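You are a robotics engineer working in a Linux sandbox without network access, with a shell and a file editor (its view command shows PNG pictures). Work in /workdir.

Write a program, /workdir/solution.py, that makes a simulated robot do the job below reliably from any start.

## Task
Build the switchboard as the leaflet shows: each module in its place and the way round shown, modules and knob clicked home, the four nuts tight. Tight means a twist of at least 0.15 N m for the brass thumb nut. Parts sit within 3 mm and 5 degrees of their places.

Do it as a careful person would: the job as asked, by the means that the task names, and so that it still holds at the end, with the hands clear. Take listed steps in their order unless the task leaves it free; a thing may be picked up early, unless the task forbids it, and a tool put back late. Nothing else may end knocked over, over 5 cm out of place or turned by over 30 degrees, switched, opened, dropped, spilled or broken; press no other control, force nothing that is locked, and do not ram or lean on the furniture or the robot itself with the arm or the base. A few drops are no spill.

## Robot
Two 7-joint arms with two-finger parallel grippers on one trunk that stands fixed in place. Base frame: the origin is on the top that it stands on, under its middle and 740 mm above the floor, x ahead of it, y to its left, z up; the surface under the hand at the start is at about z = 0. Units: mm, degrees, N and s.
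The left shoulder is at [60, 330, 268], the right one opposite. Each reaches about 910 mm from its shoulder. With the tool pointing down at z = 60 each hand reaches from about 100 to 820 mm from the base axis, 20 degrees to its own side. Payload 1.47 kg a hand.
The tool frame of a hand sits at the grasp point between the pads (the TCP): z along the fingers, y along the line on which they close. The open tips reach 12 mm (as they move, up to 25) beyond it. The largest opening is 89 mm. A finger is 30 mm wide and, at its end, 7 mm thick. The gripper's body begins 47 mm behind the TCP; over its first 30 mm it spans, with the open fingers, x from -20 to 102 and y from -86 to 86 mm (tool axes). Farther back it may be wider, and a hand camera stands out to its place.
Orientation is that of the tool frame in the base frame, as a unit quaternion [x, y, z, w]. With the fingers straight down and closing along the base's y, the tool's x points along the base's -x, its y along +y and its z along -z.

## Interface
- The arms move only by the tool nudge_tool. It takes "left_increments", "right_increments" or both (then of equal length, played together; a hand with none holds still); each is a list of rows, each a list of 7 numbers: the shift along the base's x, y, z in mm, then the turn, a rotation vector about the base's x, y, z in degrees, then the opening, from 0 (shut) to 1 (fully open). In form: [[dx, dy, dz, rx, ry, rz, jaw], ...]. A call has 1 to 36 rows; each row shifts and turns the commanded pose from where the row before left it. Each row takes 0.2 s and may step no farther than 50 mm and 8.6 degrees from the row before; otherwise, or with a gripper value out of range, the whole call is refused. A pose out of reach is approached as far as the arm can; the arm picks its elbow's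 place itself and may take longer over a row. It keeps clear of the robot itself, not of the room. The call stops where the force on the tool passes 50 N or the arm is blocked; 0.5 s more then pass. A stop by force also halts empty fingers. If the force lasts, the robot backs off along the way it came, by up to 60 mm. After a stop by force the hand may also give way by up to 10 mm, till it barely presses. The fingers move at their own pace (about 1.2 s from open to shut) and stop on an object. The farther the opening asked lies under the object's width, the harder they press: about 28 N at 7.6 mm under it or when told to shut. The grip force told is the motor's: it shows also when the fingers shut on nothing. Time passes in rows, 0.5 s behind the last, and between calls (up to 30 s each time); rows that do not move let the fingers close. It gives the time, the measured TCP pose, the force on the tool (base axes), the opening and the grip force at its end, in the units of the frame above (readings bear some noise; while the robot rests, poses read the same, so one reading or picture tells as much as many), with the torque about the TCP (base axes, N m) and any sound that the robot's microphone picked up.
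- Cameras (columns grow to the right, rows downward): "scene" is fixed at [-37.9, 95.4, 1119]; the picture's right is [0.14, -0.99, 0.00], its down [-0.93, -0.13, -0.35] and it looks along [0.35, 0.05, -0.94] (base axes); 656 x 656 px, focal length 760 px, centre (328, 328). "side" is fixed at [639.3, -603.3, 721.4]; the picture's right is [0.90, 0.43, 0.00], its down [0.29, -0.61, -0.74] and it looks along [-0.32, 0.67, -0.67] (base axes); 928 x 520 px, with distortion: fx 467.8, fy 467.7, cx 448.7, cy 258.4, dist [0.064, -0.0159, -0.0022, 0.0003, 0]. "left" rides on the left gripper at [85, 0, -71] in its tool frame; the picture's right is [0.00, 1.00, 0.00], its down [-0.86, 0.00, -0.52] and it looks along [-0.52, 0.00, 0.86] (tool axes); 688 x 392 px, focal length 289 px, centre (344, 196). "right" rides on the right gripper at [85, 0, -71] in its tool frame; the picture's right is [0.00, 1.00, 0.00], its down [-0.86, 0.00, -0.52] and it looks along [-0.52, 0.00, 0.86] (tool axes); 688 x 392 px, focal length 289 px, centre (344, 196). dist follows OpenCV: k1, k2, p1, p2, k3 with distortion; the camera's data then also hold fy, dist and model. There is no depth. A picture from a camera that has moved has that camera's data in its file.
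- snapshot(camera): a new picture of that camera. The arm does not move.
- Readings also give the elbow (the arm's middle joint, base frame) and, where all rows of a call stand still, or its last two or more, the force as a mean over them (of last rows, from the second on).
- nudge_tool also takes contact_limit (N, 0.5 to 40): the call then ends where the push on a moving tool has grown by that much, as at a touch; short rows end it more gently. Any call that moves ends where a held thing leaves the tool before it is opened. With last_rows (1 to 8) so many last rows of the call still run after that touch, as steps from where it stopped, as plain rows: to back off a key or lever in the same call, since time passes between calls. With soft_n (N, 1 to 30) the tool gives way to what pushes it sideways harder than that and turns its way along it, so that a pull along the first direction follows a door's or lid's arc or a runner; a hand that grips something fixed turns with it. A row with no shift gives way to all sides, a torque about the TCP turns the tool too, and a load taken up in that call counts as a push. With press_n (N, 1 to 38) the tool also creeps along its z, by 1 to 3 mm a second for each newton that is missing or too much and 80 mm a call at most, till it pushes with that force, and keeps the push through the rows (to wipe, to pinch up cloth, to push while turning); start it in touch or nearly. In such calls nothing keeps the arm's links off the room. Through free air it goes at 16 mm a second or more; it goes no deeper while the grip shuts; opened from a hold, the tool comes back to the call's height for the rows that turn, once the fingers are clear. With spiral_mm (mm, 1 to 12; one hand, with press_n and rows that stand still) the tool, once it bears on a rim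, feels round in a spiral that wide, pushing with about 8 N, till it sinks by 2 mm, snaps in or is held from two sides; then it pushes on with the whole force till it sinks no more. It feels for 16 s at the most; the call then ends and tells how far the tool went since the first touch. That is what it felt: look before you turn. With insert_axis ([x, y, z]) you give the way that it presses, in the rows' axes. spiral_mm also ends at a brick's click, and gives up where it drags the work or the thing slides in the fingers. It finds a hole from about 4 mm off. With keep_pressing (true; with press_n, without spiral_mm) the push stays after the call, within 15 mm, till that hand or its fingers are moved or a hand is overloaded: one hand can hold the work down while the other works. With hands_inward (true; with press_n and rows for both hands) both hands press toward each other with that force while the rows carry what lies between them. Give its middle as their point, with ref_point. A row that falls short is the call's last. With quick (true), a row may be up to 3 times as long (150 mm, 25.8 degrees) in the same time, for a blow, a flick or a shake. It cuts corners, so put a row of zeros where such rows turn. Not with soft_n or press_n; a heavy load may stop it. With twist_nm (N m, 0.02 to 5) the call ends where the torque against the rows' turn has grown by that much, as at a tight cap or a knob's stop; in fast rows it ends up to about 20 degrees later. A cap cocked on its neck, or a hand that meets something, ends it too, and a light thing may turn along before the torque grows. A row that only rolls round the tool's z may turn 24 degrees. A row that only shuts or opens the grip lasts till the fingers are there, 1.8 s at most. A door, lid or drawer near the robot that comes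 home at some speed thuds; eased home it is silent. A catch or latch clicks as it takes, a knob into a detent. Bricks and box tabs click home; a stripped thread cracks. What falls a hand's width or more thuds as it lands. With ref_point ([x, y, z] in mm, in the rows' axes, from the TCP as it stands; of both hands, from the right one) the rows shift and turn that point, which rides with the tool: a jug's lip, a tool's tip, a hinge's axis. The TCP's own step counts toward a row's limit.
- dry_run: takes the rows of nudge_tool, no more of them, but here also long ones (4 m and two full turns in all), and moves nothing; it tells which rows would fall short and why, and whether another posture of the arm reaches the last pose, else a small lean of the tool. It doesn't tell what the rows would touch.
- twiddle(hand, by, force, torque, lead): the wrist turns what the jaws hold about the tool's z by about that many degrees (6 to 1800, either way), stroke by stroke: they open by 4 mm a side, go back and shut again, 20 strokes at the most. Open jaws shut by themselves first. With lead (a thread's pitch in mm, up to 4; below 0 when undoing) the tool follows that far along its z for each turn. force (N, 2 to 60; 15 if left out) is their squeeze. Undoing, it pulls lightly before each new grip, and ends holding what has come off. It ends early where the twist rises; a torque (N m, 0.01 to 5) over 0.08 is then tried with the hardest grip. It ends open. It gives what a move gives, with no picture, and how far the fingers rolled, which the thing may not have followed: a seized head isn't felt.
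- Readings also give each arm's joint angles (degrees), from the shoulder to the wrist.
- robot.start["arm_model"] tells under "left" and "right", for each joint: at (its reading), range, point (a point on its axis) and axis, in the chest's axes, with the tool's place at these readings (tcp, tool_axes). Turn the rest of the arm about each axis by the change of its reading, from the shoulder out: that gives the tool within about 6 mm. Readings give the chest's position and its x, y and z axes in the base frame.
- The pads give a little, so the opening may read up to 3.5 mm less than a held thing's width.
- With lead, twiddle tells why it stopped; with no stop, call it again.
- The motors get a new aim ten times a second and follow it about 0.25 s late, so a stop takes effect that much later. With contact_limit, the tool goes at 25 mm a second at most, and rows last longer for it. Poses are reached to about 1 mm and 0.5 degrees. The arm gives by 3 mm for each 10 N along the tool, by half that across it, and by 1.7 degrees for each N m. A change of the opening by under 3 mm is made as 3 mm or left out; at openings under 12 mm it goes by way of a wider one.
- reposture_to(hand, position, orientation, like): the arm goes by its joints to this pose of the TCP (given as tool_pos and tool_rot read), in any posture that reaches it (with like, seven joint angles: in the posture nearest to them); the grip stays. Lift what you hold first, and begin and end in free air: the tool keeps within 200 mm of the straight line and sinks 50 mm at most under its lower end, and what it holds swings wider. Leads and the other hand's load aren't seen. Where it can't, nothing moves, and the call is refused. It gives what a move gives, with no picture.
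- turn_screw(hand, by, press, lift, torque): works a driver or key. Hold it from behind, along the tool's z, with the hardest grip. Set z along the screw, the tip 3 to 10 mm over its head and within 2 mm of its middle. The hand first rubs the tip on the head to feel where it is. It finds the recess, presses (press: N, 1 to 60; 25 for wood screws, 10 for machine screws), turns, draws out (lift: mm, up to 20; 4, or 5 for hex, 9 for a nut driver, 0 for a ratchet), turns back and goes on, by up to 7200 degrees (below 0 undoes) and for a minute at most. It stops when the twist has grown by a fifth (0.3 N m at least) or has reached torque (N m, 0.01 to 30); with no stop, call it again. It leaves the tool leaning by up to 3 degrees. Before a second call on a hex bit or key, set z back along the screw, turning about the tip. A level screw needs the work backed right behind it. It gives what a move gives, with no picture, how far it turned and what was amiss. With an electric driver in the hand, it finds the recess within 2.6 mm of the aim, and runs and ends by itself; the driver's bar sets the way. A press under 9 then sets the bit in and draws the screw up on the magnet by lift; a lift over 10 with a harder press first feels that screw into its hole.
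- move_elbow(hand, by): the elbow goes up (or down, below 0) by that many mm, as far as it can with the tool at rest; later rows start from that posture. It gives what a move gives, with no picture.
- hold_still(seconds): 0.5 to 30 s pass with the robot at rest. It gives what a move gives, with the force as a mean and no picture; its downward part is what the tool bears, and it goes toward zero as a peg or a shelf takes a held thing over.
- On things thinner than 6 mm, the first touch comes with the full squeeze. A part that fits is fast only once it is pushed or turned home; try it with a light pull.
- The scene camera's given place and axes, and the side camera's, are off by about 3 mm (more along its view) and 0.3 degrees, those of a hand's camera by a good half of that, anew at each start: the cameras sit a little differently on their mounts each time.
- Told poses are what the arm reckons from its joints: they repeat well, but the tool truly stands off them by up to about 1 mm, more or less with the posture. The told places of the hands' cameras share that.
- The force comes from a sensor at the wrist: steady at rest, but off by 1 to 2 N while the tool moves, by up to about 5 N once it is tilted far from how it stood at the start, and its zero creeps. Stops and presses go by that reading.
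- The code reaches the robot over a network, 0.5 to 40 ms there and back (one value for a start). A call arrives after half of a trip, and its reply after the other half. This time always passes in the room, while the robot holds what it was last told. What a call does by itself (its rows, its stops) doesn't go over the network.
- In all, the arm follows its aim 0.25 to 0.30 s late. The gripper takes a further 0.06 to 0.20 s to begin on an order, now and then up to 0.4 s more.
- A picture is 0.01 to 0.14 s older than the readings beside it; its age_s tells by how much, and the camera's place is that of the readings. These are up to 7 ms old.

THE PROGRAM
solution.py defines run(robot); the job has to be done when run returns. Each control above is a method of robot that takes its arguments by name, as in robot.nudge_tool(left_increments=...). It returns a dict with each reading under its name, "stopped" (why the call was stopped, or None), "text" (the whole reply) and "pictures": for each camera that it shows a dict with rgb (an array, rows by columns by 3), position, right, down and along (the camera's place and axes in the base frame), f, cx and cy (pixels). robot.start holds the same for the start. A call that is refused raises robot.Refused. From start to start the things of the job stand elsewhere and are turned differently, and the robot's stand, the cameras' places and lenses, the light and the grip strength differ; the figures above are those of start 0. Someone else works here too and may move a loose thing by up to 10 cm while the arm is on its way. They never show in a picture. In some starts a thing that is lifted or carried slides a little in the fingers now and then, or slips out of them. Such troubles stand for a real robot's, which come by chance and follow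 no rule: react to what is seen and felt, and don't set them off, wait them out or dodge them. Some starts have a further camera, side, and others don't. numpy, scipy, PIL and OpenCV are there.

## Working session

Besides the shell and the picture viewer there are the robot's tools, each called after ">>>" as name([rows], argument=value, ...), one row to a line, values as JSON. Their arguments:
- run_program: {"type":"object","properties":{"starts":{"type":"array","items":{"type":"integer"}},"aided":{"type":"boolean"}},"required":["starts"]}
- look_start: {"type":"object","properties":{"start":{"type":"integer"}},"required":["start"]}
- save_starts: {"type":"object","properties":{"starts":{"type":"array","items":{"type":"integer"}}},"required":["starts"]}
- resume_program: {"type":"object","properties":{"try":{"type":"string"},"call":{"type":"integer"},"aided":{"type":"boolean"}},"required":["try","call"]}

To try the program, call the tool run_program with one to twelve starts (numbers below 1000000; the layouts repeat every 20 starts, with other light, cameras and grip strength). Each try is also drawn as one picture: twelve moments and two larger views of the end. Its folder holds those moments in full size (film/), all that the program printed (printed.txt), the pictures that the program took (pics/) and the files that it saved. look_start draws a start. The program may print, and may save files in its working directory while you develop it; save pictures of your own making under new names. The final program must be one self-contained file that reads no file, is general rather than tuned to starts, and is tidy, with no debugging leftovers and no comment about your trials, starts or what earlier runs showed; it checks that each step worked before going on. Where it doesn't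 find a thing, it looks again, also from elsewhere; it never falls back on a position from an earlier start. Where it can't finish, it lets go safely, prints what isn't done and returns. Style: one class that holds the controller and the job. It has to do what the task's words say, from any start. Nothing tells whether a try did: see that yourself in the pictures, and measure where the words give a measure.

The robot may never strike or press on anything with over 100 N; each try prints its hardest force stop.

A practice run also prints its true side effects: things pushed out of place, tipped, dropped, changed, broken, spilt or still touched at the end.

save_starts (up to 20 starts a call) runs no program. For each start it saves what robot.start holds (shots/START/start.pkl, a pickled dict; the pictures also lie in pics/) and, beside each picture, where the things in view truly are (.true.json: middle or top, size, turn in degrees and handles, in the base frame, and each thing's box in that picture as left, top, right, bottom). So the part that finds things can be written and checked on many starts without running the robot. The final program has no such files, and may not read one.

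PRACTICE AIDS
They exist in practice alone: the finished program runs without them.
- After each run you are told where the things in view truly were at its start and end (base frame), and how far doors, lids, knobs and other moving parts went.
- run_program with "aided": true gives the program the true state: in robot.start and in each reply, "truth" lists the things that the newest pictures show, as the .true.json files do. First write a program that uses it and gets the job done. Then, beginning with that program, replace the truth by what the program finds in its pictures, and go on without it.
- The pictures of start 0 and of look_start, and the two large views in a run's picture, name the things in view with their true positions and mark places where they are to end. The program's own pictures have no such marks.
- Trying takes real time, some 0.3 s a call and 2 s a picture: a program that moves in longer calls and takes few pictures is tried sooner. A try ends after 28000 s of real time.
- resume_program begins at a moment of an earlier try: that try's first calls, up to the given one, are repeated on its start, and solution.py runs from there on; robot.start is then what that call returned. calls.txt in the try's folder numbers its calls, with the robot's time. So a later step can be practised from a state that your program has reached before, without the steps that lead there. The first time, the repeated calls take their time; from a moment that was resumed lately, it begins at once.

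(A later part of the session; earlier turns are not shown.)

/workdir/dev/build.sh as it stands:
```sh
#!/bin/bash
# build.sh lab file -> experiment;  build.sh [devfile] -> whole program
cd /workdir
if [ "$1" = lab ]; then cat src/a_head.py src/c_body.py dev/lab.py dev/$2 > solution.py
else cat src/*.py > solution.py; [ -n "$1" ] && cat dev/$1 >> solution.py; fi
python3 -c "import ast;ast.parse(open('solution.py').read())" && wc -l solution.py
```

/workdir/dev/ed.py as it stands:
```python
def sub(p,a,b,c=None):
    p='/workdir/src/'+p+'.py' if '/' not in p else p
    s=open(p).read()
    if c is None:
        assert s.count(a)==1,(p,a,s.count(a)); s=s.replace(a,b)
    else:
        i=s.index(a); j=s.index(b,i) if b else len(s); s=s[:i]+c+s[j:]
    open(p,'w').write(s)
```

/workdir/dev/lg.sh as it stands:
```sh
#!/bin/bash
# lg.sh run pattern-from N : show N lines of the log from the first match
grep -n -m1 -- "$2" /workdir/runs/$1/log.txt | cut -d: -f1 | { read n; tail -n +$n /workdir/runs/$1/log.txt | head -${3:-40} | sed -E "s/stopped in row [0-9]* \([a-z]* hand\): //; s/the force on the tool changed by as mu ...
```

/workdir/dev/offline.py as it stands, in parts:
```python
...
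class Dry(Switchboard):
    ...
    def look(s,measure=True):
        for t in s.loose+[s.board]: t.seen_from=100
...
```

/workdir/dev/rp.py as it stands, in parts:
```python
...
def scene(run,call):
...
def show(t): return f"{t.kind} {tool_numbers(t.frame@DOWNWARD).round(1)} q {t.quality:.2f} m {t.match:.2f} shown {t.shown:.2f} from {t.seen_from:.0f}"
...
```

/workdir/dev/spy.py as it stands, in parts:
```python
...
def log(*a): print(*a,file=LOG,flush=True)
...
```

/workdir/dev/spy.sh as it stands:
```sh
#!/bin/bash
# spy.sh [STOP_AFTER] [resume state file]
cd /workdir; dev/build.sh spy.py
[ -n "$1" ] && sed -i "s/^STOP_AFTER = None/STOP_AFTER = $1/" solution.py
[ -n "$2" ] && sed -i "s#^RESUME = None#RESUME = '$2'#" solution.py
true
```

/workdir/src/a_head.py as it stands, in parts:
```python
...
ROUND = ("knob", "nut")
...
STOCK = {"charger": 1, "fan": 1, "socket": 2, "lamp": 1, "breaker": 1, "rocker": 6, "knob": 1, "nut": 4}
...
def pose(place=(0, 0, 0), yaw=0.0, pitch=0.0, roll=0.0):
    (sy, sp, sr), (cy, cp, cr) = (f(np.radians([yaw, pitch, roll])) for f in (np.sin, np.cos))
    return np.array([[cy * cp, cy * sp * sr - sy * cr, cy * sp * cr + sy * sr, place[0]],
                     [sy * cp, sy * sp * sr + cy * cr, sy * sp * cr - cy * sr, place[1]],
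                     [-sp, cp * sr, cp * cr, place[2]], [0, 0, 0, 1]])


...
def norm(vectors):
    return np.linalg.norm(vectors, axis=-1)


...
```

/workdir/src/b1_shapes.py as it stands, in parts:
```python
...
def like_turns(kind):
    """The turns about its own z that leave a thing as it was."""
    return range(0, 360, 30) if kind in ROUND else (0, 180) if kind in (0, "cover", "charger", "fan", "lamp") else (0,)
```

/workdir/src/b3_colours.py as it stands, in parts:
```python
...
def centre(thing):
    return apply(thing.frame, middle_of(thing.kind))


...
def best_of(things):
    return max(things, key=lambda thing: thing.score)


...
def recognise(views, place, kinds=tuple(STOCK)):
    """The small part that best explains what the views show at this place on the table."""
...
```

```bash
cd /workdir; dev/lg.sh 024_start0 'SETBACK RuntimeError(.the knob' 1; sed -n 845,857p runs/024_start0/log.txt | cut -c1-140;  sed -n 897,945p runs/024_start0/log.txt | cut -c1-140; sed -n 1284,1302p runs/024_start5/log.txt | cut -c1-140
```

```text
SETBACK RuntimeError('the knob lies otherwise than it seemed')
  #659 886s nudge l 376.0 285.7 81.6 67.0 -0.1 -0.6 F -3.4 0.5 26.3 T 0.00 0.01 -0.03 w 0.0 g 21.9   snap 
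  #660 887s nudge l 375.3 286.2 88.8 67.0 0.1 0.3 F -0.3 -0.3 -0.4 T 0.06 -0.02 -0.01 w 0.0 g 15.9    
  #661 888s nudge l 375.1 286.2 135.8 67.0 0.0 0.2 F 0.2 -0.8 -0.5 T 0.12 0.03 -0.02 w 0.0 g 15.7    
STEP 13 knob after call 661 cpu 83
  move right cost 1.25 fit from 449 -4 30 3 -0 0 to 277 242 86 97 -0 0
  #662 891s repos l 209.4 530.1 450.2 -126.9 0.1 -0.1 F 0.0 0.0 -0.5 T 0.02 0.01 -0.02 w 0.0 g 16.1    
  #663 892s nudge r 298.7 -402.8 449.7 163.3 -0.0 -0.2 F -0.2 0.3 0.3 T -0.06 -0.04 -0.01 w 38.9 g 0.0    
  #664 896s repos r 448.9 -3.8 109.3 2.8 0.3 0.1 F -0.1 0.1 0.1 T -0.04 -0.03 0.00 w 38.9 g 0.1    
  #665 snapshot
    nut at 412.2 80.6 0.0 -2.0 -0.0 0.0 q 0.69 m 0.90 from 207 no truth
    knob at 449.5 -4.6 0.0 -11.8 -0.0 0.0 q 0.45 m 0.77 from 200 err 0.5 -0.6 0.0 yaw 138.2 tilt 0
    nut at 451.1 -59.7 0.0 24.9 -0.0 0.0 q 0.57 m 0.74 from 207 no truth
SETBACK RuntimeError('the knob lies otherwise than it seemed')
  move right cost 1.00 fit from 255 -54 39 -109 -0 0 to 323 253 71 -113 -0 0
  #695 934s nudge r 277.4 239.9 134.7 97.2 0.2 0.0 F 0.1 0.7 0.4 T -0.10 0.01 -0.01 w 43.2 g 0.1    
  #696 938s repos r 254.7 -54.7 119.1 -109.0 -0.1 0.1 F 0.1 0.5 0.6 T -0.08 0.01 0.00 w 43.2 g 0.0    
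  #697 snapshot
    cover at 245.5 -85.7 14.0 71.1 -0.0 0.0 q 0.90 m 0.95 from 213 err 0.5 -0.7 -0.5 yaw -179.9 tilt 0
  #698 939s nudge r 254.7 -58.4 79.2 -109.0 -0.2 0.1 F 0.2 0.6 0.5 T -0.10 0.01 0.00 w 43.2 g 0.1    
  #699 942s nudge r 254.6 -58.5 39.0 -109.0 -0.2 0.1 F 0.2 0.5 0.6 T -0.08 0.02 0.01 w 43.2 g 0.1 {'contact_limit': 6}   
  #700 943s nudge r 254.4 -58.7 39.0 -109.0 -0.2 0.1 F -0.3 0.1 0.7 T 0.10 0.04 0.04 w 27.1 g 28.0    
  #701 944s nudge r 254.8 -58.5 120.0 -109.0 -0.1 0.1 F 0.0 0.1 0.2 T -0.03 -0.01 -0.02 w 23.2 g 0.9    
  #702 945s repos r 255.0 -58.5 119.8 -109.0 -0.2 0.1 F -0.1 0.2 0.2 T -0.04 -0.04 -0.01 w 0.0 g 20.5  stopped (right hand): the held thing 
SETBACK RuntimeError('the cover slipped out of the fingers')
STEP 14 cover after call 702 cpu 89
  inspect cover 255 -58 120
  #703 949s repos r 255.4 37.6 175.6 90.1 31.1 0.3 F -0.2 0.3 0.2 T -0.04 -0.03 0.01 w 0.0 g 19.8    
  #704 snapshot
    nut at 412.3 81.0 0.0 -1.6 -0.0 0.0 q 0.70 m 0.85 from 331 no truth
    nut at 503.9 114.7 0.0 179.5 -0.0 0.0 q 0.69 m 0.70 from 391 no truth
    nut at 451.1 -59.1 0.0 -23.4 -0.0 0.0 q 0.71 m 0.79 from 347 no truth
    nut at 438.6 155.7 0.0 -10.5 -0.0 0.0 q 0.65 m 0.69 from 368 no truth
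  #705 960s repos r 323.1 -126.4 175.1 -45.2 30.8 -0.2 F -0.2 0.4 0.3 T -0.08 -0.06 0.02 w 0.0 g 20.1    
  #706 snapshot
  #707 970s repos r 246.1 18.1 115.6 90.4 31.0 0.3 F 0.2 0.3 0.0 T -0.06 0.01 -0.01 w 0.0 g 19.6    
  #708 snapshot
  #709 980s repos r 313.8 -146.5 115.1 -45.4 31.1 -0.2 F -0.2 0.3 0.0 T -0.04 -0.05 0.01 w 0.0 g 20.0    
  #710 snapshot
  FALLEN
    cover at 245.9 -78.2 14.9 72.6 0.4 -0.1 q 0.61 m 0.96 from 214 err 0.9 -0.1 0.4 yaw 179.6 tilt 0
  move right cost 1.00 fit from 255 -50 40 -107 -0 0 to 323 253 71 -113 -0 0
  #711 986s nudge r 313.8 -146.3 115.2 -45.4 31.1 -0.2 F -0.2 0.3 0.0 T -0.04 -0.05 0.01 w 43.6 g 0.0    
  #712 989s repos r 254.2 -50.1 119.4 -107.4 -0.3 0.0 F -0.3 0.1 0.0 T -0.01 -0.07 -0.01 w 43.6 g 0.0    
  #713 snapshot
    nut at 451.0 -59.6 0.0 -22.5 -0.0 0.0 q 0.68 m 0.59 from 271 no truth
    cover at 245.4 -78.7 14.9 72.8 0.4 -0.1 q 0.73 m 0.94 from 210 err 0.4 -0.7 0.4 yaw 179.8 tilt 0
  #714 990s nudge r 253.4 -50.8 79.9 -107.4 -0.4 -0.0 F -0.1 0.2 0.0 T -0.03 -0.04 0.01 w 43.6 g 0.0    
  #715 993s nudge r 253.9 -50.8 40.2 -107.2 -0.3 0.0 F 0.2 0.3 0.4 T -0.06 0.01 0.00 w 43.6 g 0.1 {'contact_limit': 6}   
  #716 994s nudge r 253.9 -50.8 40.1 -107.2 -0.3 0.0 F 0.0 0.2 0.4 T 0.05 -0.11 -0.04 w 27.1 g 28.4    
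  #717 995s nudge r 253.7 -51.3 120.3 -107.2 -0.3 0.0 F 0.0 0.2 -1.6 T 0.01 -0.03 0.00 w 27.1 g 28.1    
  #718 998s repos r 322.6 253.3 115.1 -113.0 0.1 -0.1 F -0.1 0.4 -1.2 T -0.03 -0.07 -0.01 w 27.1 g 27.7    
  #719 snapshot
    14 at 310.5 225.6 0.0 67.2 -0.0 0.0 q 0.57 m 0.54 from 220 err 0.5 -0.4 -0.8 yaw -179.8 tilt 0
    grip 0.4 0.3 1.0 -0.1 0.4 -0.1 part z -28.6 0.3 26.2 err 0.7 -0.1 0.4 yaw -179.9 tilt 0
  #720 1000s nudge r 321.3 252.5 115.6 -113.0 -0.6 -0.3 F -0.1 0.3 -1.5 T -0.01 -0.06 0.00 w 27.1 g 27.6    
  #721 1002s nudge r 321.3 252.0 85.5 -113.0 -0.5 -0.3 F 0.2 0.3 -1.3 T -0.02 -0.03 0.00 w 27.1 g 27.8 {'contact_limit': 6}   
  #722 snapshot
    14 at 310.2 225.7 0.0 67.1 -0.0 0.0 q 0.50 m 0.86 from 194 err 0.2 -0.3 -0.8 yaw -179.9 tilt 0
    nut at 504.8 114.3 0.0 179.1 -0.0 0.0 q 0.65 m 0.45 from 306 no truth
    close: m 0.86 seen
  #723 1004s nudge r 321.4 252.3 85.1 -113.0 -0.5 -0.3 F 0.1 0.3 -1.4 T -0.01 -0.05 -0.01 w 27.1 g 27.6    
  #724 1005s nudge r 321.4 252.2 85.0 -113.0 -0.5 -0.3 F -0.1 0.3 -0.1 T -0.05 -0.04 0.00 w 36.0 g 0.1    
  #935 1857s nudge l 141.2 183.1 32.7 150.1 -14.9 0.0 F -0.4 0.0 -1.0 T 0.04 -0.04 0.00 w 21.3 g 28.3    
  #936 1859s nudge l 140.8 183.4 113.6 150.2 -14.9 0.0 F 0.0 -0.1 -1.7 T 0.05 0.04 0.00 w 21.3 g 27.9    
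  #937 1860s nudge l 140.3 77.5 113.0 150.1 -14.9 0.0 F -0.5 0.1 -1.9 T 0.03 -0.02 0.01 w 21.3 g 28.5    
  #938 1865s nudge l 140.7 78.1 32.7 150.1 -15.0 0.1 F -0.3 -0.1 -1.8 T 0.06 0.01 0.00 w 21.3 g 27.7 {'contact_limit': 3}   
  #939 1866s nudge l 140.8 78.0 32.9 150.1 -14.9 0.0 F -0.1 -0.1 -1.5 T 0.06 0.02 0.01 w 21.3 g 28.2    
  #940 1866s nudge l 140.8 78.0 32.9 150.1 -14.9 0.0 F -0.2 0.0 -1.3 T 0.05 0.01 0.01 w 30.4 g 0.1    
  #941 1868s nudge l 140.9 78.7 113.2 150.2 -14.8 0.1 F -0.3 0.0 -1.1 T 0.05 0.00 -0.01 w 30.4 g 0.1    
STEP 18 nut after call 941 cpu 202
  inspect nut 135 81 13
  #942 1871s repos l 209.6 530.6 450.8 -126.7 0.1 -0.1 F 0.5 0.0 -1.1 T 0.03 0.08 0.00 w 30.4 g 0.1    
  #943 1875s repos r 203.3 149.6 175.2 44.8 30.9 -0.2 F 0.5 -0.6 1.7 T 0.19 -0.04 -0.06 w 20.0 g 0.0    
  #944 snapshot
    nut at 136.9 79.3 0.0 178.8 -0.0 0.0 q 0.69 m 0.95 from 287 no truth
  move left cost 2.35 fit from 137 79 36 89 -0 0 to 289 364 87 -172 -0 0
  #945 1880s repos r 299.1 -403.5 449.6 163.0 0.2 -0.3 F 0.6 -0.6 1.5 T 0.09 0.07 0.01 w 20.0 g 0.0    
  #946 1881s nudge l 210.0 530.5 450.5 -126.8 0.1 -0.1 F 0.7 -0.5 -1.1 T 0.09 0.11 0.00 w 34.3 g 0.0    
  #947 1884s repos l 136.5 79.0 115.6 88.9 -0.2 -0.2 F 0.4 -0.6 -1.1 T 0.10 0.07 0.01 w 34.3 g 0.1    
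  #948 snapshot
    nut at 135.8 81.5 0.0 178.3 -0.0 0.0 q 0.68 m 0.83 from 209 no truth
```

```bash
cd /workdir; grep -n -E "nut at 1[0-9][0-9]\.|STEP 1[5-8]|  move" runs/024_start5/log.txt | cut -c1-130 | sed -n '1,8p;/STEP 15/,$p'; grep -n "nut at 1[0-9][0-9]\." runs/024_start5/log.txt | head -3 | cut -c1-130
```

```text
63:  move left cost 2.44 put from 423 277 30 166 -0 0 to 500 157 30 30 -0 0
108:  move left cost 1.69 fit from 281 520 35 -87 -0 0 to 313 237 61 -110 -0 0
138:  move right cost 1.10 fit from 442 -253 44 -178 -0 0 to 278 250 72 -110 -0 0
152:    nut at 137.1 182.8 0.0 1.0 -0.0 0.0 q 0.82 m 0.66 from 299 no truth
180:  move right cost 1.00 fit from 449 39 44 -11 -0 0 to 348 226 72 -110 -0 0
230:    nut at 136.8 183.2 0.0 174.0 -0.0 0.0 q 0.80 m 0.87 from 328 no truth
252:    nut at 136.4 184.0 -0.0 -173.5 -0.0 0.0 q 0.71 m 0.92 from 310 no truth
300:    nut at 137.2 184.5 0.0 -168.4 -0.0 0.0 q 0.78 m 0.79 from 374 no truth
1084:STEP 15 nut after call 761 cpu 185
1085:  move left cost 1.18 fit from 447 377 36 158 -0 0 to 416 311 87 -112 -0 0
1145:STEP 16 nut after call 812 cpu 189
1146:  move left cost 1.76 fit from 495 282 36 178 -0 0 to 207 158 87 128 -0 0
1211:STEP 17 nut after call 871 cpu 194
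1212:  move left cost 1.00 fit from 518 89 36 -117 -0 0 to 333 109 87 128 -0 0
1277:STEP 18 nut after call 930 cpu 199
1282:    nut at 134.7 184.3 0.0 5.4 -0.0 0.0 q 0.67 m 0.80 from 195 no truth
1291:STEP 18 nut after call 941 cpu 202
1296:    nut at 136.9 79.3 0.0 178.8 -0.0 0.0 q 0.69 m 0.95 from 287 no truth
1297:  move left cost 2.35 fit from 137 79 36 89 -0 0 to 289 364 87 -172 -0 0
1302:    nut at 135.8 81.5 0.0 178.3 -0.0 0.0 q 0.68 m 0.83 from 209 no truth
152:    nut at 137.1 182.8 0.0 1.0 -0.0 0.0 q 0.82 m 0.66 from 299 no truth
230:    nut at 136.8 183.2 0.0 174.0 -0.0 0.0 q 0.80 m 0.87 from 328 no truth
252:    nut at 136.4 184.0 -0.0 -173.5 -0.0 0.0 q 0.71 m 0.92 from 310 no truth
```

View /workdir/runs/024_start5/film.png

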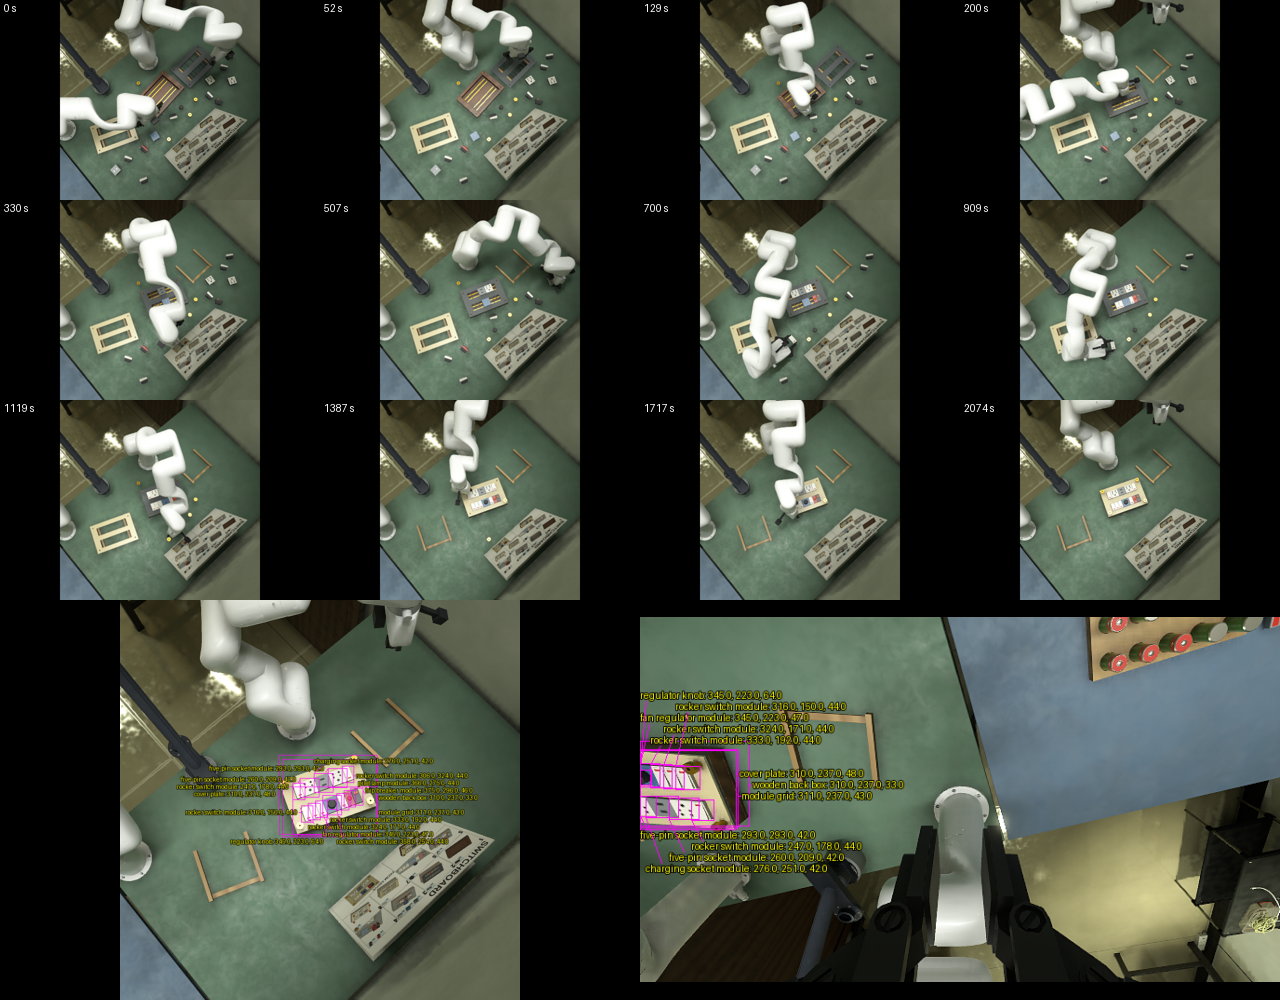

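```bash
cd /workdir/dev; python - <<'EOF'
from ed import sub
sub('e2_looks','''        if thing.kind in ROUND:
            return best_of([found, recognise(views, centre(thing), [thing.kind])])
''','''        if thing.kind in STOCK and found.quality < 0.55:
            return best_of([found, recognise(views, centre(thing))])
        if thing.kind in ROUND:
            return best_of([found, recognise(views, centre(thing), [thing.kind])])
''')
sub('b3_colours','''    return min((frame @ pose(yaw=turn) for turn in like_turns(kind)), key''','''    turns = range(0, 360, 2) if kind in ROUND else like_turns(kind)
    return min((frame @ pose(yaw=turn) for turn in turns), key''')
EOF
export OMP_NUM_THREADS=1; python - <<'EOF'
from rp import *
run='024_start5'; L=open(f'/workdir/runs/{run}/log.txt').read().split('\n')
for line in (113,268,294,347,357):
    call=[int(l.split()[0][1:]) for l in L[:line] if l.endswith(' snapshot')][-1]
    s,pic=scene(run,call); t=time.time(); s.look()
    print(call,round(time.time()-t,1),[show(t) for t in s.loose if norm(centre(t)[:2]-(420,530))<30])
EOF
```

```text
68 2.6 ['socket [422.5 524.6   0.  -98.3  -0.    0. ] q 0.64 m 0.80 shown 1.00 from 251']
171 1.7 ['socket [422.4 524.4   0.  -98.3  -0.    0. ] q 0.71 m 0.91 shown 1.00 from 313']
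182 2.6 ['socket [417.6 525.    0.  -98.4  -0.    0. ] q 0.57 m 0.77 shown 0.77 from 384']
206 2.3 ['socket [418.7 525.    0.  -98.2  -0.    0. ] q 0.65 m 0.82 shown 1.00 from 335']
210 2.1 ['socket [419.9 527.1   0.  -98.3  -0.    0. ] q 0.57 m 0.71 shown 1.00 from 231']
```

```bash
cd /workdir; dev/spy.sh; cat > dev/sum.sh <<'EOF'
#!/bin/bash
# sum.sh RUN : setbacks of all its starts
cd /workdir/runs; for r in $1_start*; do echo "== $r $(tail -1 $r/log.txt | cut -c1-100)"; awk '/^STEP/{s=$2" "$3" @"$6} /SETBACK|DROPPED|FALLEN|passed its limit|blocked|thud|crack/{t=$0; sub(/.*RuntimeError/,"",t); sub(/ F .* g [0-9.]+/,"",t); print "  ["s"] L"NR, substr(t,1,130)} /  inspect/{n++} END{print "  inspects",n+0}' $r/log.txt | head -${2:-14}; done
EOF
chmod +x dev/sum.sh
```

```text
1907 solution.py
```

>>> run_program(starts=[1,3,7,12,18,19,8,6], aided=true)

```text
start 1: the program ran to its end; ended at 1866 s after 938 calls; force stops 0; side effects: none; picture: runs/025_start1/film.png
truly, at the start (base frame, mm): wooden back box middle [263.0, 217.0, 33.0], turned -6.0 degrees; module grid middle [246.0, 484.0, 17.0], turned -101.0 degrees; cover plate middle [281.0, -107.0, 17.0], turned -76.0 degrees; rocker switch module middle [450.0, 287.0, 11.0], turned -73.0 degrees; five-pin socket module middle [486.0, 429.0, 14.0], turned -134.0 degrees; trip breaker module middle [501.0, 559.0, 11.0], turned 57.0 degrees; rocker switch module middle [420.0, 688.0, 11.0], turned 115.0 degrees; five-pin socket module middle [314.0, 750.0, 14.0], turned 133.0 degrees; rocker switch module middle [421.0, 599.0, 11.0], turned 159.0 degrees; rocker switch module middle [488.0, 214.0, 11.0], turned 169.0 degrees; fan regulator module middle [500.0, 21.0, 19.0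], turned -71.0 degrees; pilot lamp module middle [497.0, 133.0, 11.0], turned 8.0 degrees; rocker switch module middle [547.0, -157.0, 11.0], turned -104.0 degrees; charging socket module middle [450.0, -202.0, 14.0], turned 164.0 degrees; rocker switch module middle [581.0, -16.0, 11.0], turned 42.0 degrees; regulator knob middle [473.0, 347.0, 8.0], turned 117.0 degrees
truly, at the end (base frame, mm): wooden back box middle [347.0, 182.0, 33.0], turned 40.0 degrees; module grid middle [348.0, 183.0, 43.0], turned -140.0 degrees; cover plate middle [347.0, 183.0, 48.0], turned 40.0 degrees; rocker switch module middle [397.0, 176.0, 44.0], turned -140.0 degrees; five-pin socket module middle [359.0, 240.0, 42.0], turned -140.0 degrees; trip breaker module middle [432.0, 205.0, 46.0], turned -140.0 degrees; rocker switch module middle [385.0, 262.0, 44.0], turned -140.0 degrees; five-pin socket module middle [289.0, 182.0, 42.0], turned -140.0 degrees; rocker switch module middle [311.0, 104.0, 44.0], turned -140.0 degrees; rocker switch module middle [264.0, 161.0, 44.0], turned -140.0 degrees; fan regulator module middle [371.0, 154.0, 47.0], turned 40.0 degrees; pilot lamp module middle [415.0, 190.0, 44.0], turned 40.0 degrees; rocker switch module middle [328.0, 118.0, 44.0], turned -140.0 degrees; charging socket module middle [324.0, 211.0, 42.0], turned -140.0 degrees; rocker switch module middle [346.0, 133.0, 44.0], turned -140.0 degrees; regulator knob middle [371.0, 154.0, 64.0], turned -48.0 degrees
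The switchboard is built.

start 3: the program ran to its end; ended at 1900 s after 1031 calls; force stops 0; side effects: none; picture: runs/025_start3/film.png
truly, at the start (base frame, mm): wooden back box middle [211.0, -76.0, 33.0], turned 138.0 degrees; module grid middle [266.0, 250.0, 17.0], turned -84.0 degrees; cover plate middle [221.0, -379.0, 17.0], turned -90.0 degrees; rocker switch module middle [447.0, -56.0, 11.0], turned 144.0 degrees; five-pin socket module middle [448.0, 114.0, 14.0], turned 149.0 degrees; trip breaker module middle [433.0, 209.0, 11.0], turned 85.0 degrees; rocker switch module middle [383.0, 472.0, 11.0], turned 123.0 degrees; five-pin socket module middle [568.0, 301.0, 14.0], turned 136.0 degrees; rocker switch module middle [521.0, 389.0, 11.0], turned 114.0 degrees; rocker switch module middle [410.0, -201.0, 11.0], turned 5.0 degrees; fan regulator module middle [371.0, -393.0, 19.0], turned 104.0 degrees; pilot lamp module middle [542.0, -362.0, 11.0], turned -54.0 degrees; rocker switch module middle [482.0, -440.0, 11.0], turned 83.0 degrees; charging socket module middle [445.0, -367.0, 14.0], turned -125.0 degrees; rocker switch module middle [450.0, -606.0, 11.0], turned 23.0 degrees; regulator knob middle [561.0, 207.0, 8.0], turned 133.0 degrees
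truly, at the end (base frame, mm): wooden back box middle [266.0, -73.0, 33.0], turned 165.0 degrees; module grid middle [265.0, -72.0, 43.0], turned 166.0 degrees; cover plate middle [266.0, -73.0, 48.0], turned -15.0 degrees; rocker switch module middle [289.0, -117.0, 45.0], turned 165.0 degrees; five-pin socket module middle [318.0, -48.0, 42.0], turned 166.0 degrees; trip breaker module middle [332.0, -128.0, 46.0], turned 165.0 degrees; rocker switch module middle [351.0, -56.0, 44.0], turned 166.0 degrees; five-pin socket module middle [231.0, -25.0, 42.0], turned 166.0 degrees; rocker switch module middle [180.0, -89.0, 44.0], turned 166.0 degrees; rocker switch module middle [198.0, -17.0, 44.0], turned 166.0 degrees; fan regulator module middle [256.0, -108.0, 47.0], turned -15.0 degrees; pilot lamp module middle [311.0, -122.0, 44.0], turned 166.0 degrees; rocker switch module middle [223.0, -100.0, 44.0], turned 166.0 degrees; charging socket module middle [275.0, -37.0, 42.0], turned -14.0 degrees; rocker switch module middle [202.0, -94.0, 44.0], turned 166.0 degrees; regulator knob middle [256.0, -108.0, 64.0], turned 134.0 degrees
Trying again: the cover doesn't sit in the fingers as it should.
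Trying again: the cover doesn't sit in the fingers as it should.
Trying again: the cover doesn't sit in the fingers as it should.
Trying again: the cover doesn't sit in the fingers as it should.
Trying again: the cover doesn't sit in the fingers as it should.
Trying again: the cover doesn't sit in the fingers as it should.
Trying again: the cover doesn't sit in the fingers as it should.
Trying again: the cover doesn't sit in the fingers as it should.
Trying again: the cover slipped out of the fingers.
The switchboard is built.

start 7: the program ran to its end; ended at 2023 s after 1014 calls; force stops 1, the hardest at 55 N; side effects: none; picture: runs/025_start7/film.png
truly, at the start (base frame, mm): wooden back box middle [208.0, 112.0, 33.0], turned 60.0 degrees; module grid middle [249.0, 432.0, 17.0], turned -75.0 degrees; cover plate middle [273.0, -208.0, 17.0], turned -80.0 degrees; rocker switch module middle [447.0, 293.0, 11.0], turned 44.0 degrees; five-pin socket module middle [577.0, 447.0, 14.0], turned -98.0 degrees; trip breaker module middle [562.0, 551.0, 11.0], turned 63.0 degrees; rocker switch module middle [522.0, 296.0, 11.0], turned -6.0 degrees; five-pin socket module middle [411.0, 444.0, 14.0], turned 15.0 degrees; rocker switch module middle [450.0, 370.0, 11.0], turned -177.0 degrees; rocker switch module middle [416.0, 45.0, 11.0], turned -120.0 degrees; fan regulator module middle [443.0, -254.0, 19.0], turned -24.0 degrees; pilot lamp module middle [539.0, -208.0, 11.0], turned -42.0 degrees; rocker switch module middle [428.0, -177.0, 11.0], turned 61.0 degrees; charging socket module middle [464.0, -77.0, 14.0], turned -52.0 degrees; rocker switch module middle [534.0, -285.0, 11.0], turned 163.0 degrees; regulator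 knob middle [377.0, 212.0, 8.0], turned -97.0 degrees
truly, at the end (base frame, mm): wooden back box middle [263.0, 117.0, 33.0], turned 34.0 degrees; module grid middle [264.0, 117.0, 43.0], turned -146.0 degrees; cover plate middle [264.0, 117.0, 48.0], turned 34.0 degrees; rocker switch module middle [178.0, 103.0, 44.0], turned -146.0 degrees; five-pin socket module middle [206.0, 123.0, 42.0], turned -146.0 degrees; trip breaker module middle [350.0, 131.0, 46.0], turned -146.0 degrees; rocker switch module middle [238.0, 55.0, 44.0], turned -146.0 degrees; five-pin socket module middle [280.0, 173.0, 42.0], turned -146.0 degrees; rocker switch module middle [312.0, 106.0, 44.0], turned -146.0 degrees; rocker switch module middle [308.0, 192.0, 44.0], turned -146.0 degrees; fan regulator module middle [285.0, 87.0, 47.0], turned -146.0 degrees; pilot lamp module middle [331.0, 118.0, 44.0], turned -146.0 degrees; rocker switch module middle [257.0, 67.0, 44.0], turned -146.0 degrees; charging socket module middle [243.0, 148.0, 42.0], turned -146.0 degrees; rocker switch module middle [220.0, 42.0, 44.0], turned -146.0 degrees; regulator knob middle [285.0, 87.0, 64.0], turned 6.0 degrees
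Trying again: the board wasn't seen where it stood.
Trying again: the board wasn't seen where it stood.
Trying again: the board wasn't seen where it stood.
The switchboard is built.

start 12: the program ran to its end; ended at 2001 s after 963 calls; force stops 0; side effects: none; picture: runs/025_start12/film.png
truly, at the start (base frame, mm): wooden back box middle [222.0, 176.0, 33.0], turned 8.0 degrees; module grid middle [245.0, 541.0, 17.0], turned -98.0 degrees; cover plate middle [239.0, -125.0, 17.0], turned -69.0 degrees; rocker switch module middle [421.0, 283.0, 11.0], turned 174.0 degrees; five-pin socket module middle [512.0, 333.0, 14.0], turned -15.0 degrees; trip breaker module middle [479.0, 684.0, 11.0], turned 154.0 degrees; rocker switch module middle [401.0, 677.0, 11.0], turned -89.0 degrees; five-pin socket module middle [298.0, 728.0, 14.0], turned 147.0 degrees; rocker switch module middle [504.0, 493.0, 11.0], turned 20.0 degrees; rocker switch module middle [374.0, 351.0, 11.0], turned -68.0 degrees; fan regulator module middle [448.0, -306.0, 19.0], turned 137.0 degrees; pilot lamp module middle [575.0, -96.0, 11.0], turned 107.0 degrees; rocker switch module middle [420.0, -15.0, 11.0], turned -171.0 degrees; charging socket module middle [451.0, 63.0, 14.0], turned -85.0 degrees; rocker switch module middle [462.0, -88.0, 11.0], turned 142.0 degrees; regulator knob middle [523.0, 399.0, 8.0], turned 8.0 degrees
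truly, at the end (base frame, mm): wooden back box middle [298.0, 174.0, 33.0], turned 50.0 degrees; module grid middle [297.0, 174.0, 43.0], turned 50.0 degrees; cover plate middle [298.0, 174.0, 48.0], turned 50.0 degrees; rocker switch module middle [247.0, 172.0, 44.0], turned 50.0 degrees; five-pin socket module middle [297.0, 115.0, 42.0], turned 50.0 degrees; trip breaker module middle [219.0, 137.0, 46.0], turned 50.0 degrees; rocker switch module middle [376.0, 210.0, 44.0], turned 50.0 degrees; five-pin socket module middle [355.0, 184.0, 42.0], turned 50.0 degrees; rocker switch module middle [275.0, 90.0, 44.0], turned 50.0 degrees; rocker switch module middle [320.0, 258.0, 44.0], turned 50.0 degrees; fan regulator module middle [269.0, 198.0, 47.0], turned 50.0 degrees; pilot lamp module middle [233.0, 155.0, 44.0], turned 50.0 degrees; rocker switch module middle [291.0, 223.0, 44.0], turned 50.0 degrees; charging socket module middle [326.0, 150.0, 42.0], turned -130.0 degrees; rocker switch module middle [305.0, 241.0, 44.0], turned 50.0 degrees; regulator knob middle [269.0, 198.0, 64.0], turned 157.0 degrees
Trying again: the fingers didn't close on the fan.
Trying again: the fan wasn't seen where it lay.
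Trying again: the knob lies otherwise than it seemed.
Trying again: the knob lies otherwise than it seemed.
Trying again: the cover slipped out of the fingers.
The switchboard is built.

start 18: the program ran to its end; ended at 2162 s after 1095 calls; force stops 0; side effects: none; picture: runs/025_start18/film.png
truly, at the start (base frame, mm): wooden back box middle [238.0, 245.0, 33.0], turned -89.0 degrees; module grid middle [238.0, 538.0, 17.0], turned -98.0 degrees; cover plate middle [278.0, -126.0, 17.0], turned -100.0 degrees; rocker switch module middle [484.0, 126.0, 11.0], turned 127.0 degrees; five-pin socket module middle [466.0, 470.0, 14.0], turned -136.0 degrees; trip breaker module middle [565.0, 461.0, 11.0], turned -86.0 degrees; rocker switch module middle [478.0, 725.0, 11.0], turned 40.0 degrees; five-pin socket module middle [415.0, 612.0, 14.0], turned 67.0 degrees; rocker switch module middle [389.0, 710.0, 11.0], turned -42.0 degrees; rocker switch module middle [423.0, -44.0, 11.0], turned -3.0 degrees; fan regulator module middle [433.0, 297.0, 19.0], turned 31.0 degrees; pilot lamp module middle [460.0, -279.0, 11.0], turned -60.0 degrees; rocker switch module middle [486.0, -17.0, 11.0], turned 90.0 degrees; charging socket module middle [460.0, -186.0, 14.0], turned -28.0 degrees; rocker switch module middle [574.0, -125.0, 11.0], turned 34.0 degrees; regulator knob middle [364.0, 258.0, 8.0], turned -5.0 degrees
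truly, at the end (base frame, mm): wooden back box middle [297.0, 208.0, 33.0], turned -117.0 degrees; module grid middle [297.0, 209.0, 43.0], turned 63.0 degrees; cover plate middle [297.0, 209.0, 48.0], turned 63.0 degrees; rocker switch module middle [299.0, 296.0, 44.0], turned 63.0 degrees; five-pin socket module middle [310.0, 152.0, 42.0], turned 63.0 degrees; trip breaker module middle [229.0, 155.0, 46.0], turned 63.0 degrees; rocker switch module middle [294.0, 122.0, 44.0], turned 63.0 degrees; five-pin socket module middle [350.0, 232.0, 42.0], turned 63.0 degrees; rocker switch module middle [365.0, 263.0, 44.0], turned 63.0 degrees; rocker switch module middle [249.0, 196.0, 44.0], turned 63.0 degrees; fan regulator module middle [264.0, 226.0, 47.0], turned -117.0 degrees; pilot lamp module middle [239.0, 175.0, 45.0], turned -117.0 degrees; rocker switch module middle [279.0, 256.0, 44.0], turned 63.0 degrees; charging socket module middle [330.0, 192.0, 42.0], turned -117.0 degrees; rocker switch module middle [289.0, 276.0, 44.0], turned 63.0 degrees; regulator knob middle [264.0, 226.0, 64.0], turned -135.0 degrees
Trying again: the fingers didn't close on the charger.
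Trying again: the charger wasn't seen where it lay.
Trying again: the breaker slipped out of the fingers.
Trying again: the breaker lies otherwise than it seemed.
Trying again: the breaker lies otherwise than it seemed.
Trying again: the breaker lies otherwise than it seemed.
Trying again: the breaker lies otherwise than it seemed.
Trying again: the breaker lies otherwise than it seemed.
Trying again: the breaker lies otherwise than it seemed.
Trying again: the breaker lies otherwise than it seemed.
Trying again: the breaker doesn't sit in the fingers as it should.
Trying again: the rocker slipped out of the fingers.
Trying again: the rocker slipped out of the fingers.
The switchboard is built.

start 19: the program ran to its end; ended at 1514 s after 1023 calls; force stops 0; side effects: none; picture: runs/025_start19/film.png
truly, at the start (base frame, mm): wooden back box middle [196.0, -130.0, 33.0], turned -180.0 degrees; module grid middle [254.0, 246.0, 17.0], turned -83.0 degrees; cover plate middle [212.0, -389.0, 17.0], turned -88.0 degrees; rocker switch module middle [374.0, -161.0, 11.0], turned -45.0 degrees; five-pin socket module middle [499.0, 95.0, 14.0], turned 22.0 degrees; trip breaker module middle [394.0, 274.0, 11.0], turned 166.0 degrees; rocker switch module middle [454.0, 255.0, 11.0], turned 175.0 degrees; five-pin socket module middle [450.0, 403.0, 14.0], turned 146.0 degrees; rocker switch module middle [576.0, 172.0, 11.0], turned -36.0 degrees; rocker switch module middle [441.0, -387.0, 11.0], turned 13.0 degrees; fan regulator module middle [345.0, -283.0, 19.0], turned 179.0 degrees; pilot lamp module middle [353.0, -573.0, 11.0], turned 56.0 degrees; rocker switch module middle [627.0, -413.0, 11.0], turned -75.0 degrees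; charging socket module middle [360.0, -441.0, 14.0], turned 69.0 degrees; rocker switch module middle [582.0, -512.0, 11.0], turned 41.0 degrees; regulator knob middle [448.0, -34.0, 8.0], turned -100.0 degrees
truly, at the end (base frame, mm): wooden back box middle [299.0, -72.0, 33.0], turned 140.0 degrees; module grid middle [298.0, -72.0, 43.0], turned -40.0 degrees; cover plate middle [224.0, -369.0, 17.0], turned -84.0 degrees; rocker switch module middle [391.0, 2.0, 11.0], turned -49.0 degrees; five-pin socket module middle [239.0, -71.0, 42.0], turned -40.0 degrees; trip breaker module middle [765.0, 516.0, 11.0], turned 37.0 degrees; rocker switch module middle [364.0, -79.0, 46.0], turned -40.0 degrees; five-pin socket module middle [309.0, -129.0, 42.0], turned -40.0 degrees; rocker switch module middle [347.0, -65.0, 46.0], turned -40.0 degrees; rocker switch module middle [265.0, 141.0, 14.0], turned 98.0 degrees; fan regulator module middle [321.0, -43.0, 47.0], turned -40.0 degrees; pilot lamp module middle [519.0, 360.0, 11.0], turned 36.0 degrees; rocker switch module middle [335.0, -150.0, 44.0], turned -40.0 degrees; charging socket module middle [274.0, -100.0, 42.0], turned -40.0 degrees; rocker switch module middle [382.0, -94.0, 45.0], turned -40.0 degrees; regulator knob middle [321.0, -43.0, 64.0], turned 33.0 degrees
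Trying again: the fingers met something at the socket.
Trying again: the socket wasn't seen where it lay.
Trying again: the rocker slipped out of the fingers.
Trying again: the rocker slipped out of the fingers.
Trying again: the rocker slipped out of the fingers.
Trying again: the rocker slipped out of the fingers.
Trying again: the rocker slipped out of the fingers.
Trying again: the cover doesn't sit in the fingers as it should.
Trying again: the cover doesn't sit in the fingers as it should.
Trying again: the cover slipped out of the fingers.
Trying again: the cover doesn't sit in the fingers as it should.
Trying again: the cover doesn't sit in the fingers as it should.
Trying again: the cover slipped out of the fingers.
Trying again: the cover doesn't sit in the fingers as it should.
Trying again: the cover doesn't sit in the fingers as it should.
Trying again: the cover doesn't sit in the fingers as it should.
Trying again: the cover doesn't sit in the fingers as it should.
Trying again: the cover doesn't sit in the fingers as it should.
Trying again: the cover doesn't sit in the fingers as it should.
Trying again: the cover doesn't sit in the fingers as it should.
Trying again: the cover doesn't sit in the fingers as it should.
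Trying again: the cover doesn't sit in the fingers as it should.
Trying again: the cover doesn't sit in the fingers as it should.
Trying again: there is no way to take the cover to its place.
Trying again: there is no way to take the cover to its place.
Trying again: there is no way to take the cover to its place.
Trying again: there is no way to take the cover to its place.
Trying again: there is no way to take the cover to its place.
Trying again: there is no way to take the cover to its place.
Trying again: there is no way to take the cover to its place.
Trying again: there is no way to take the cover to its place.
Not done: the cover and the parts after it aren't fitted.

start 8: the program ran to its end; ended at 1902 s after 964 calls; force stops 0; side effects: none; picture: runs/025_start8/film.png
truly, at the start (base frame, mm): wooden back box middle [191.0, 110.0, 33.0], turned -87.0 degrees; module grid middle [248.0, 458.0, 17.0], turned -103.0 degrees; cover plate middle [314.0, -208.0, 17.0], turned -83.0 degrees; rocker switch module middle [597.0, 406.0, 11.0], turned 105.0 degrees; five-pin socket module middle [370.0, 173.0, 14.0], turned 94.0 degrees; trip breaker module middle [469.0, 501.0, 11.0], turned -111.0 degrees; rocker switch module middle [496.0, 330.0, 11.0], turned 115.0 degrees; five-pin socket module middle [422.0, 365.0, 14.0], turned -39.0 degrees; rocker switch module middle [459.0, 595.0, 11.0], turned 35.0 degrees; rocker switch module middle [362.0, 108.0, 11.0], turned 22.0 degrees; fan regulator module middle [593.0, -133.0, 19.0], turned 164.0 degrees; pilot lamp module middle [485.0, 64.0, 11.0], turned -8.0 degrees; rocker switch module middle [465.0, -225.0, 11.0], turned -20.0 degrees; charging socket module middle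 [570.0, -276.0, 14.0], turned 54.0 degrees; rocker switch module middle [525.0, -362.0, 11.0], turned -62.0 degrees; regulator knob middle [400.0, 268.0, 8.0], turned 156.0 degrees
truly, at the end (base frame, mm): wooden back box middle [260.0, 73.0, 33.0], turned -52.0 degrees; module grid middle [260.0, 74.0, 43.0], turned 128.0 degrees; cover plate middle [260.0, 74.0, 48.0], turned -52.0 degrees; rocker switch module middle [241.0, 159.0, 44.0], turned 128.0 degrees; five-pin socket module middle [317.0, 61.0, 42.0], turned 128.0 degrees; trip breaker module middle [279.0, -11.0, 46.0], turned 127.0 degrees; rocker switch module middle [210.0, 79.0, 44.0], turned 127.0 degrees; five-pin socket module middle [262.0, 133.0, 42.0], turned 128.0 degrees; rocker switch module middle [337.0, 34.0, 44.0], turned 128.0 degrees; rocker switch module middle [251.0, 25.0, 44.0], turned 128.0 degrees; fan regulator module middle [231.0, 52.0, 47.0], turned -52.0 degrees; pilot lamp module middle [265.0, 7.0, 44.0], turned -52.0 degrees; rocker switch module middle [196.0, 96.0, 44.0], turned 128.0 degrees; charging socket module middle [289.0, 97.0, 42.0], turned -52.0 degrees; rocker switch module middle [182.0, 114.0, 44.0], turned 128.0 degrees; regulator knob middle [231.0, 52.0, 64.0], turned 84.0 degrees
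Trying again: the grid doesn't sit in the fingers as it should.
Trying again: the grid doesn't sit in the fingers as it should.
Trying again: the rocker lies otherwise than it seemed.
The switchboard is built.

start 6: the program ran to its end; ended at 1970 s after 1062 calls; force stops 0; side effects: none; picture: runs/025_start6/film.png
truly, at the start (base frame, mm): wooden back box middle [281.0, 273.0, 33.0], turned 176.0 degrees; module grid middle [216.0, 539.0, 17.0], turned -91.0 degrees; cover plate middle [243.0, -123.0, 17.0], turned -101.0 degrees; rocker switch module middle [505.0, 318.0, 11.0], turned 108.0 degrees; five-pin socket module middle [586.0, 520.0, 14.0], turned 106.0 degrees; trip breaker module middle [531.0, 600.0, 11.0], turned -41.0 degrees; rocker switch module middle [503.0, 747.0, 11.0], turned 42.0 degrees; five-pin socket module middle [503.0, 248.0, 14.0], turned -125.0 degrees; rocker switch module middle [389.0, 565.0, 11.0], turned 88.0 degrees; rocker switch module middle [520.0, -132.0, 11.0], turned -126.0 degrees; fan regulator module middle [421.0, -240.0, 19.0], turned -28.0 degrees; pilot lamp module middle [464.0, 65.0, 11.0], turned -49.0 degrees; rocker switch module middle [592.0, -56.0, 11.0], turned -137.0 degrees; charging socket module middle [441.0, -57.0, 14.0], turned -84.0 degrees; rocker switch module middle [552.0, -233.0, 11.0], turned -158.0 degrees; regulator knob middle [405.0, -123.0, 8.0], turned 68.0 degrees
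truly, at the end (base frame, mm): wooden back box middle [383.0, 275.0, 33.0], turned 174.0 degrees; module grid middle [384.0, 274.0, 43.0], turned 174.0 degrees; cover plate middle [383.0, 274.0, 48.0], turned -6.0 degrees; rocker switch module middle [413.0, 233.0, 44.0], turned 174.0 degrees; five-pin socket module middle [343.0, 316.0, 42.0], turned 174.0 degrees; trip breaker module middle [458.0, 228.0, 46.0], turned 174.0 degrees; rocker switch module middle [324.0, 244.0, 44.0], turned 174.0 degrees; five-pin socket module middle [432.0, 306.0, 42.0], turned 174.0 degrees; rocker switch module middle [346.0, 241.0, 44.0], turned 174.0 degrees; rocker switch module middle [466.0, 302.0, 44.0], turned 174.0 degrees; fan regulator module middle [379.0, 237.0, 47.0], turned 174.0 degrees; pilot lamp module middle [435.0, 231.0, 44.0], turned -6.0 degrees; rocker switch module middle [309.0, 319.0, 44.0], turned 174.0 degrees; charging socket module middle [388.0, 311.0, 42.0], turned -6.0 degrees; rocker switch module middle [301.0, 246.0, 44.0], turned 174.0 degrees; regulator knob middle [379.0, 237.0, 64.0], turned 65.0 degrees
Trying again: the fingers didn't close on the rocker.
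Trying again: the rocker wasn't seen where it lay.
The switchboard is built.
```

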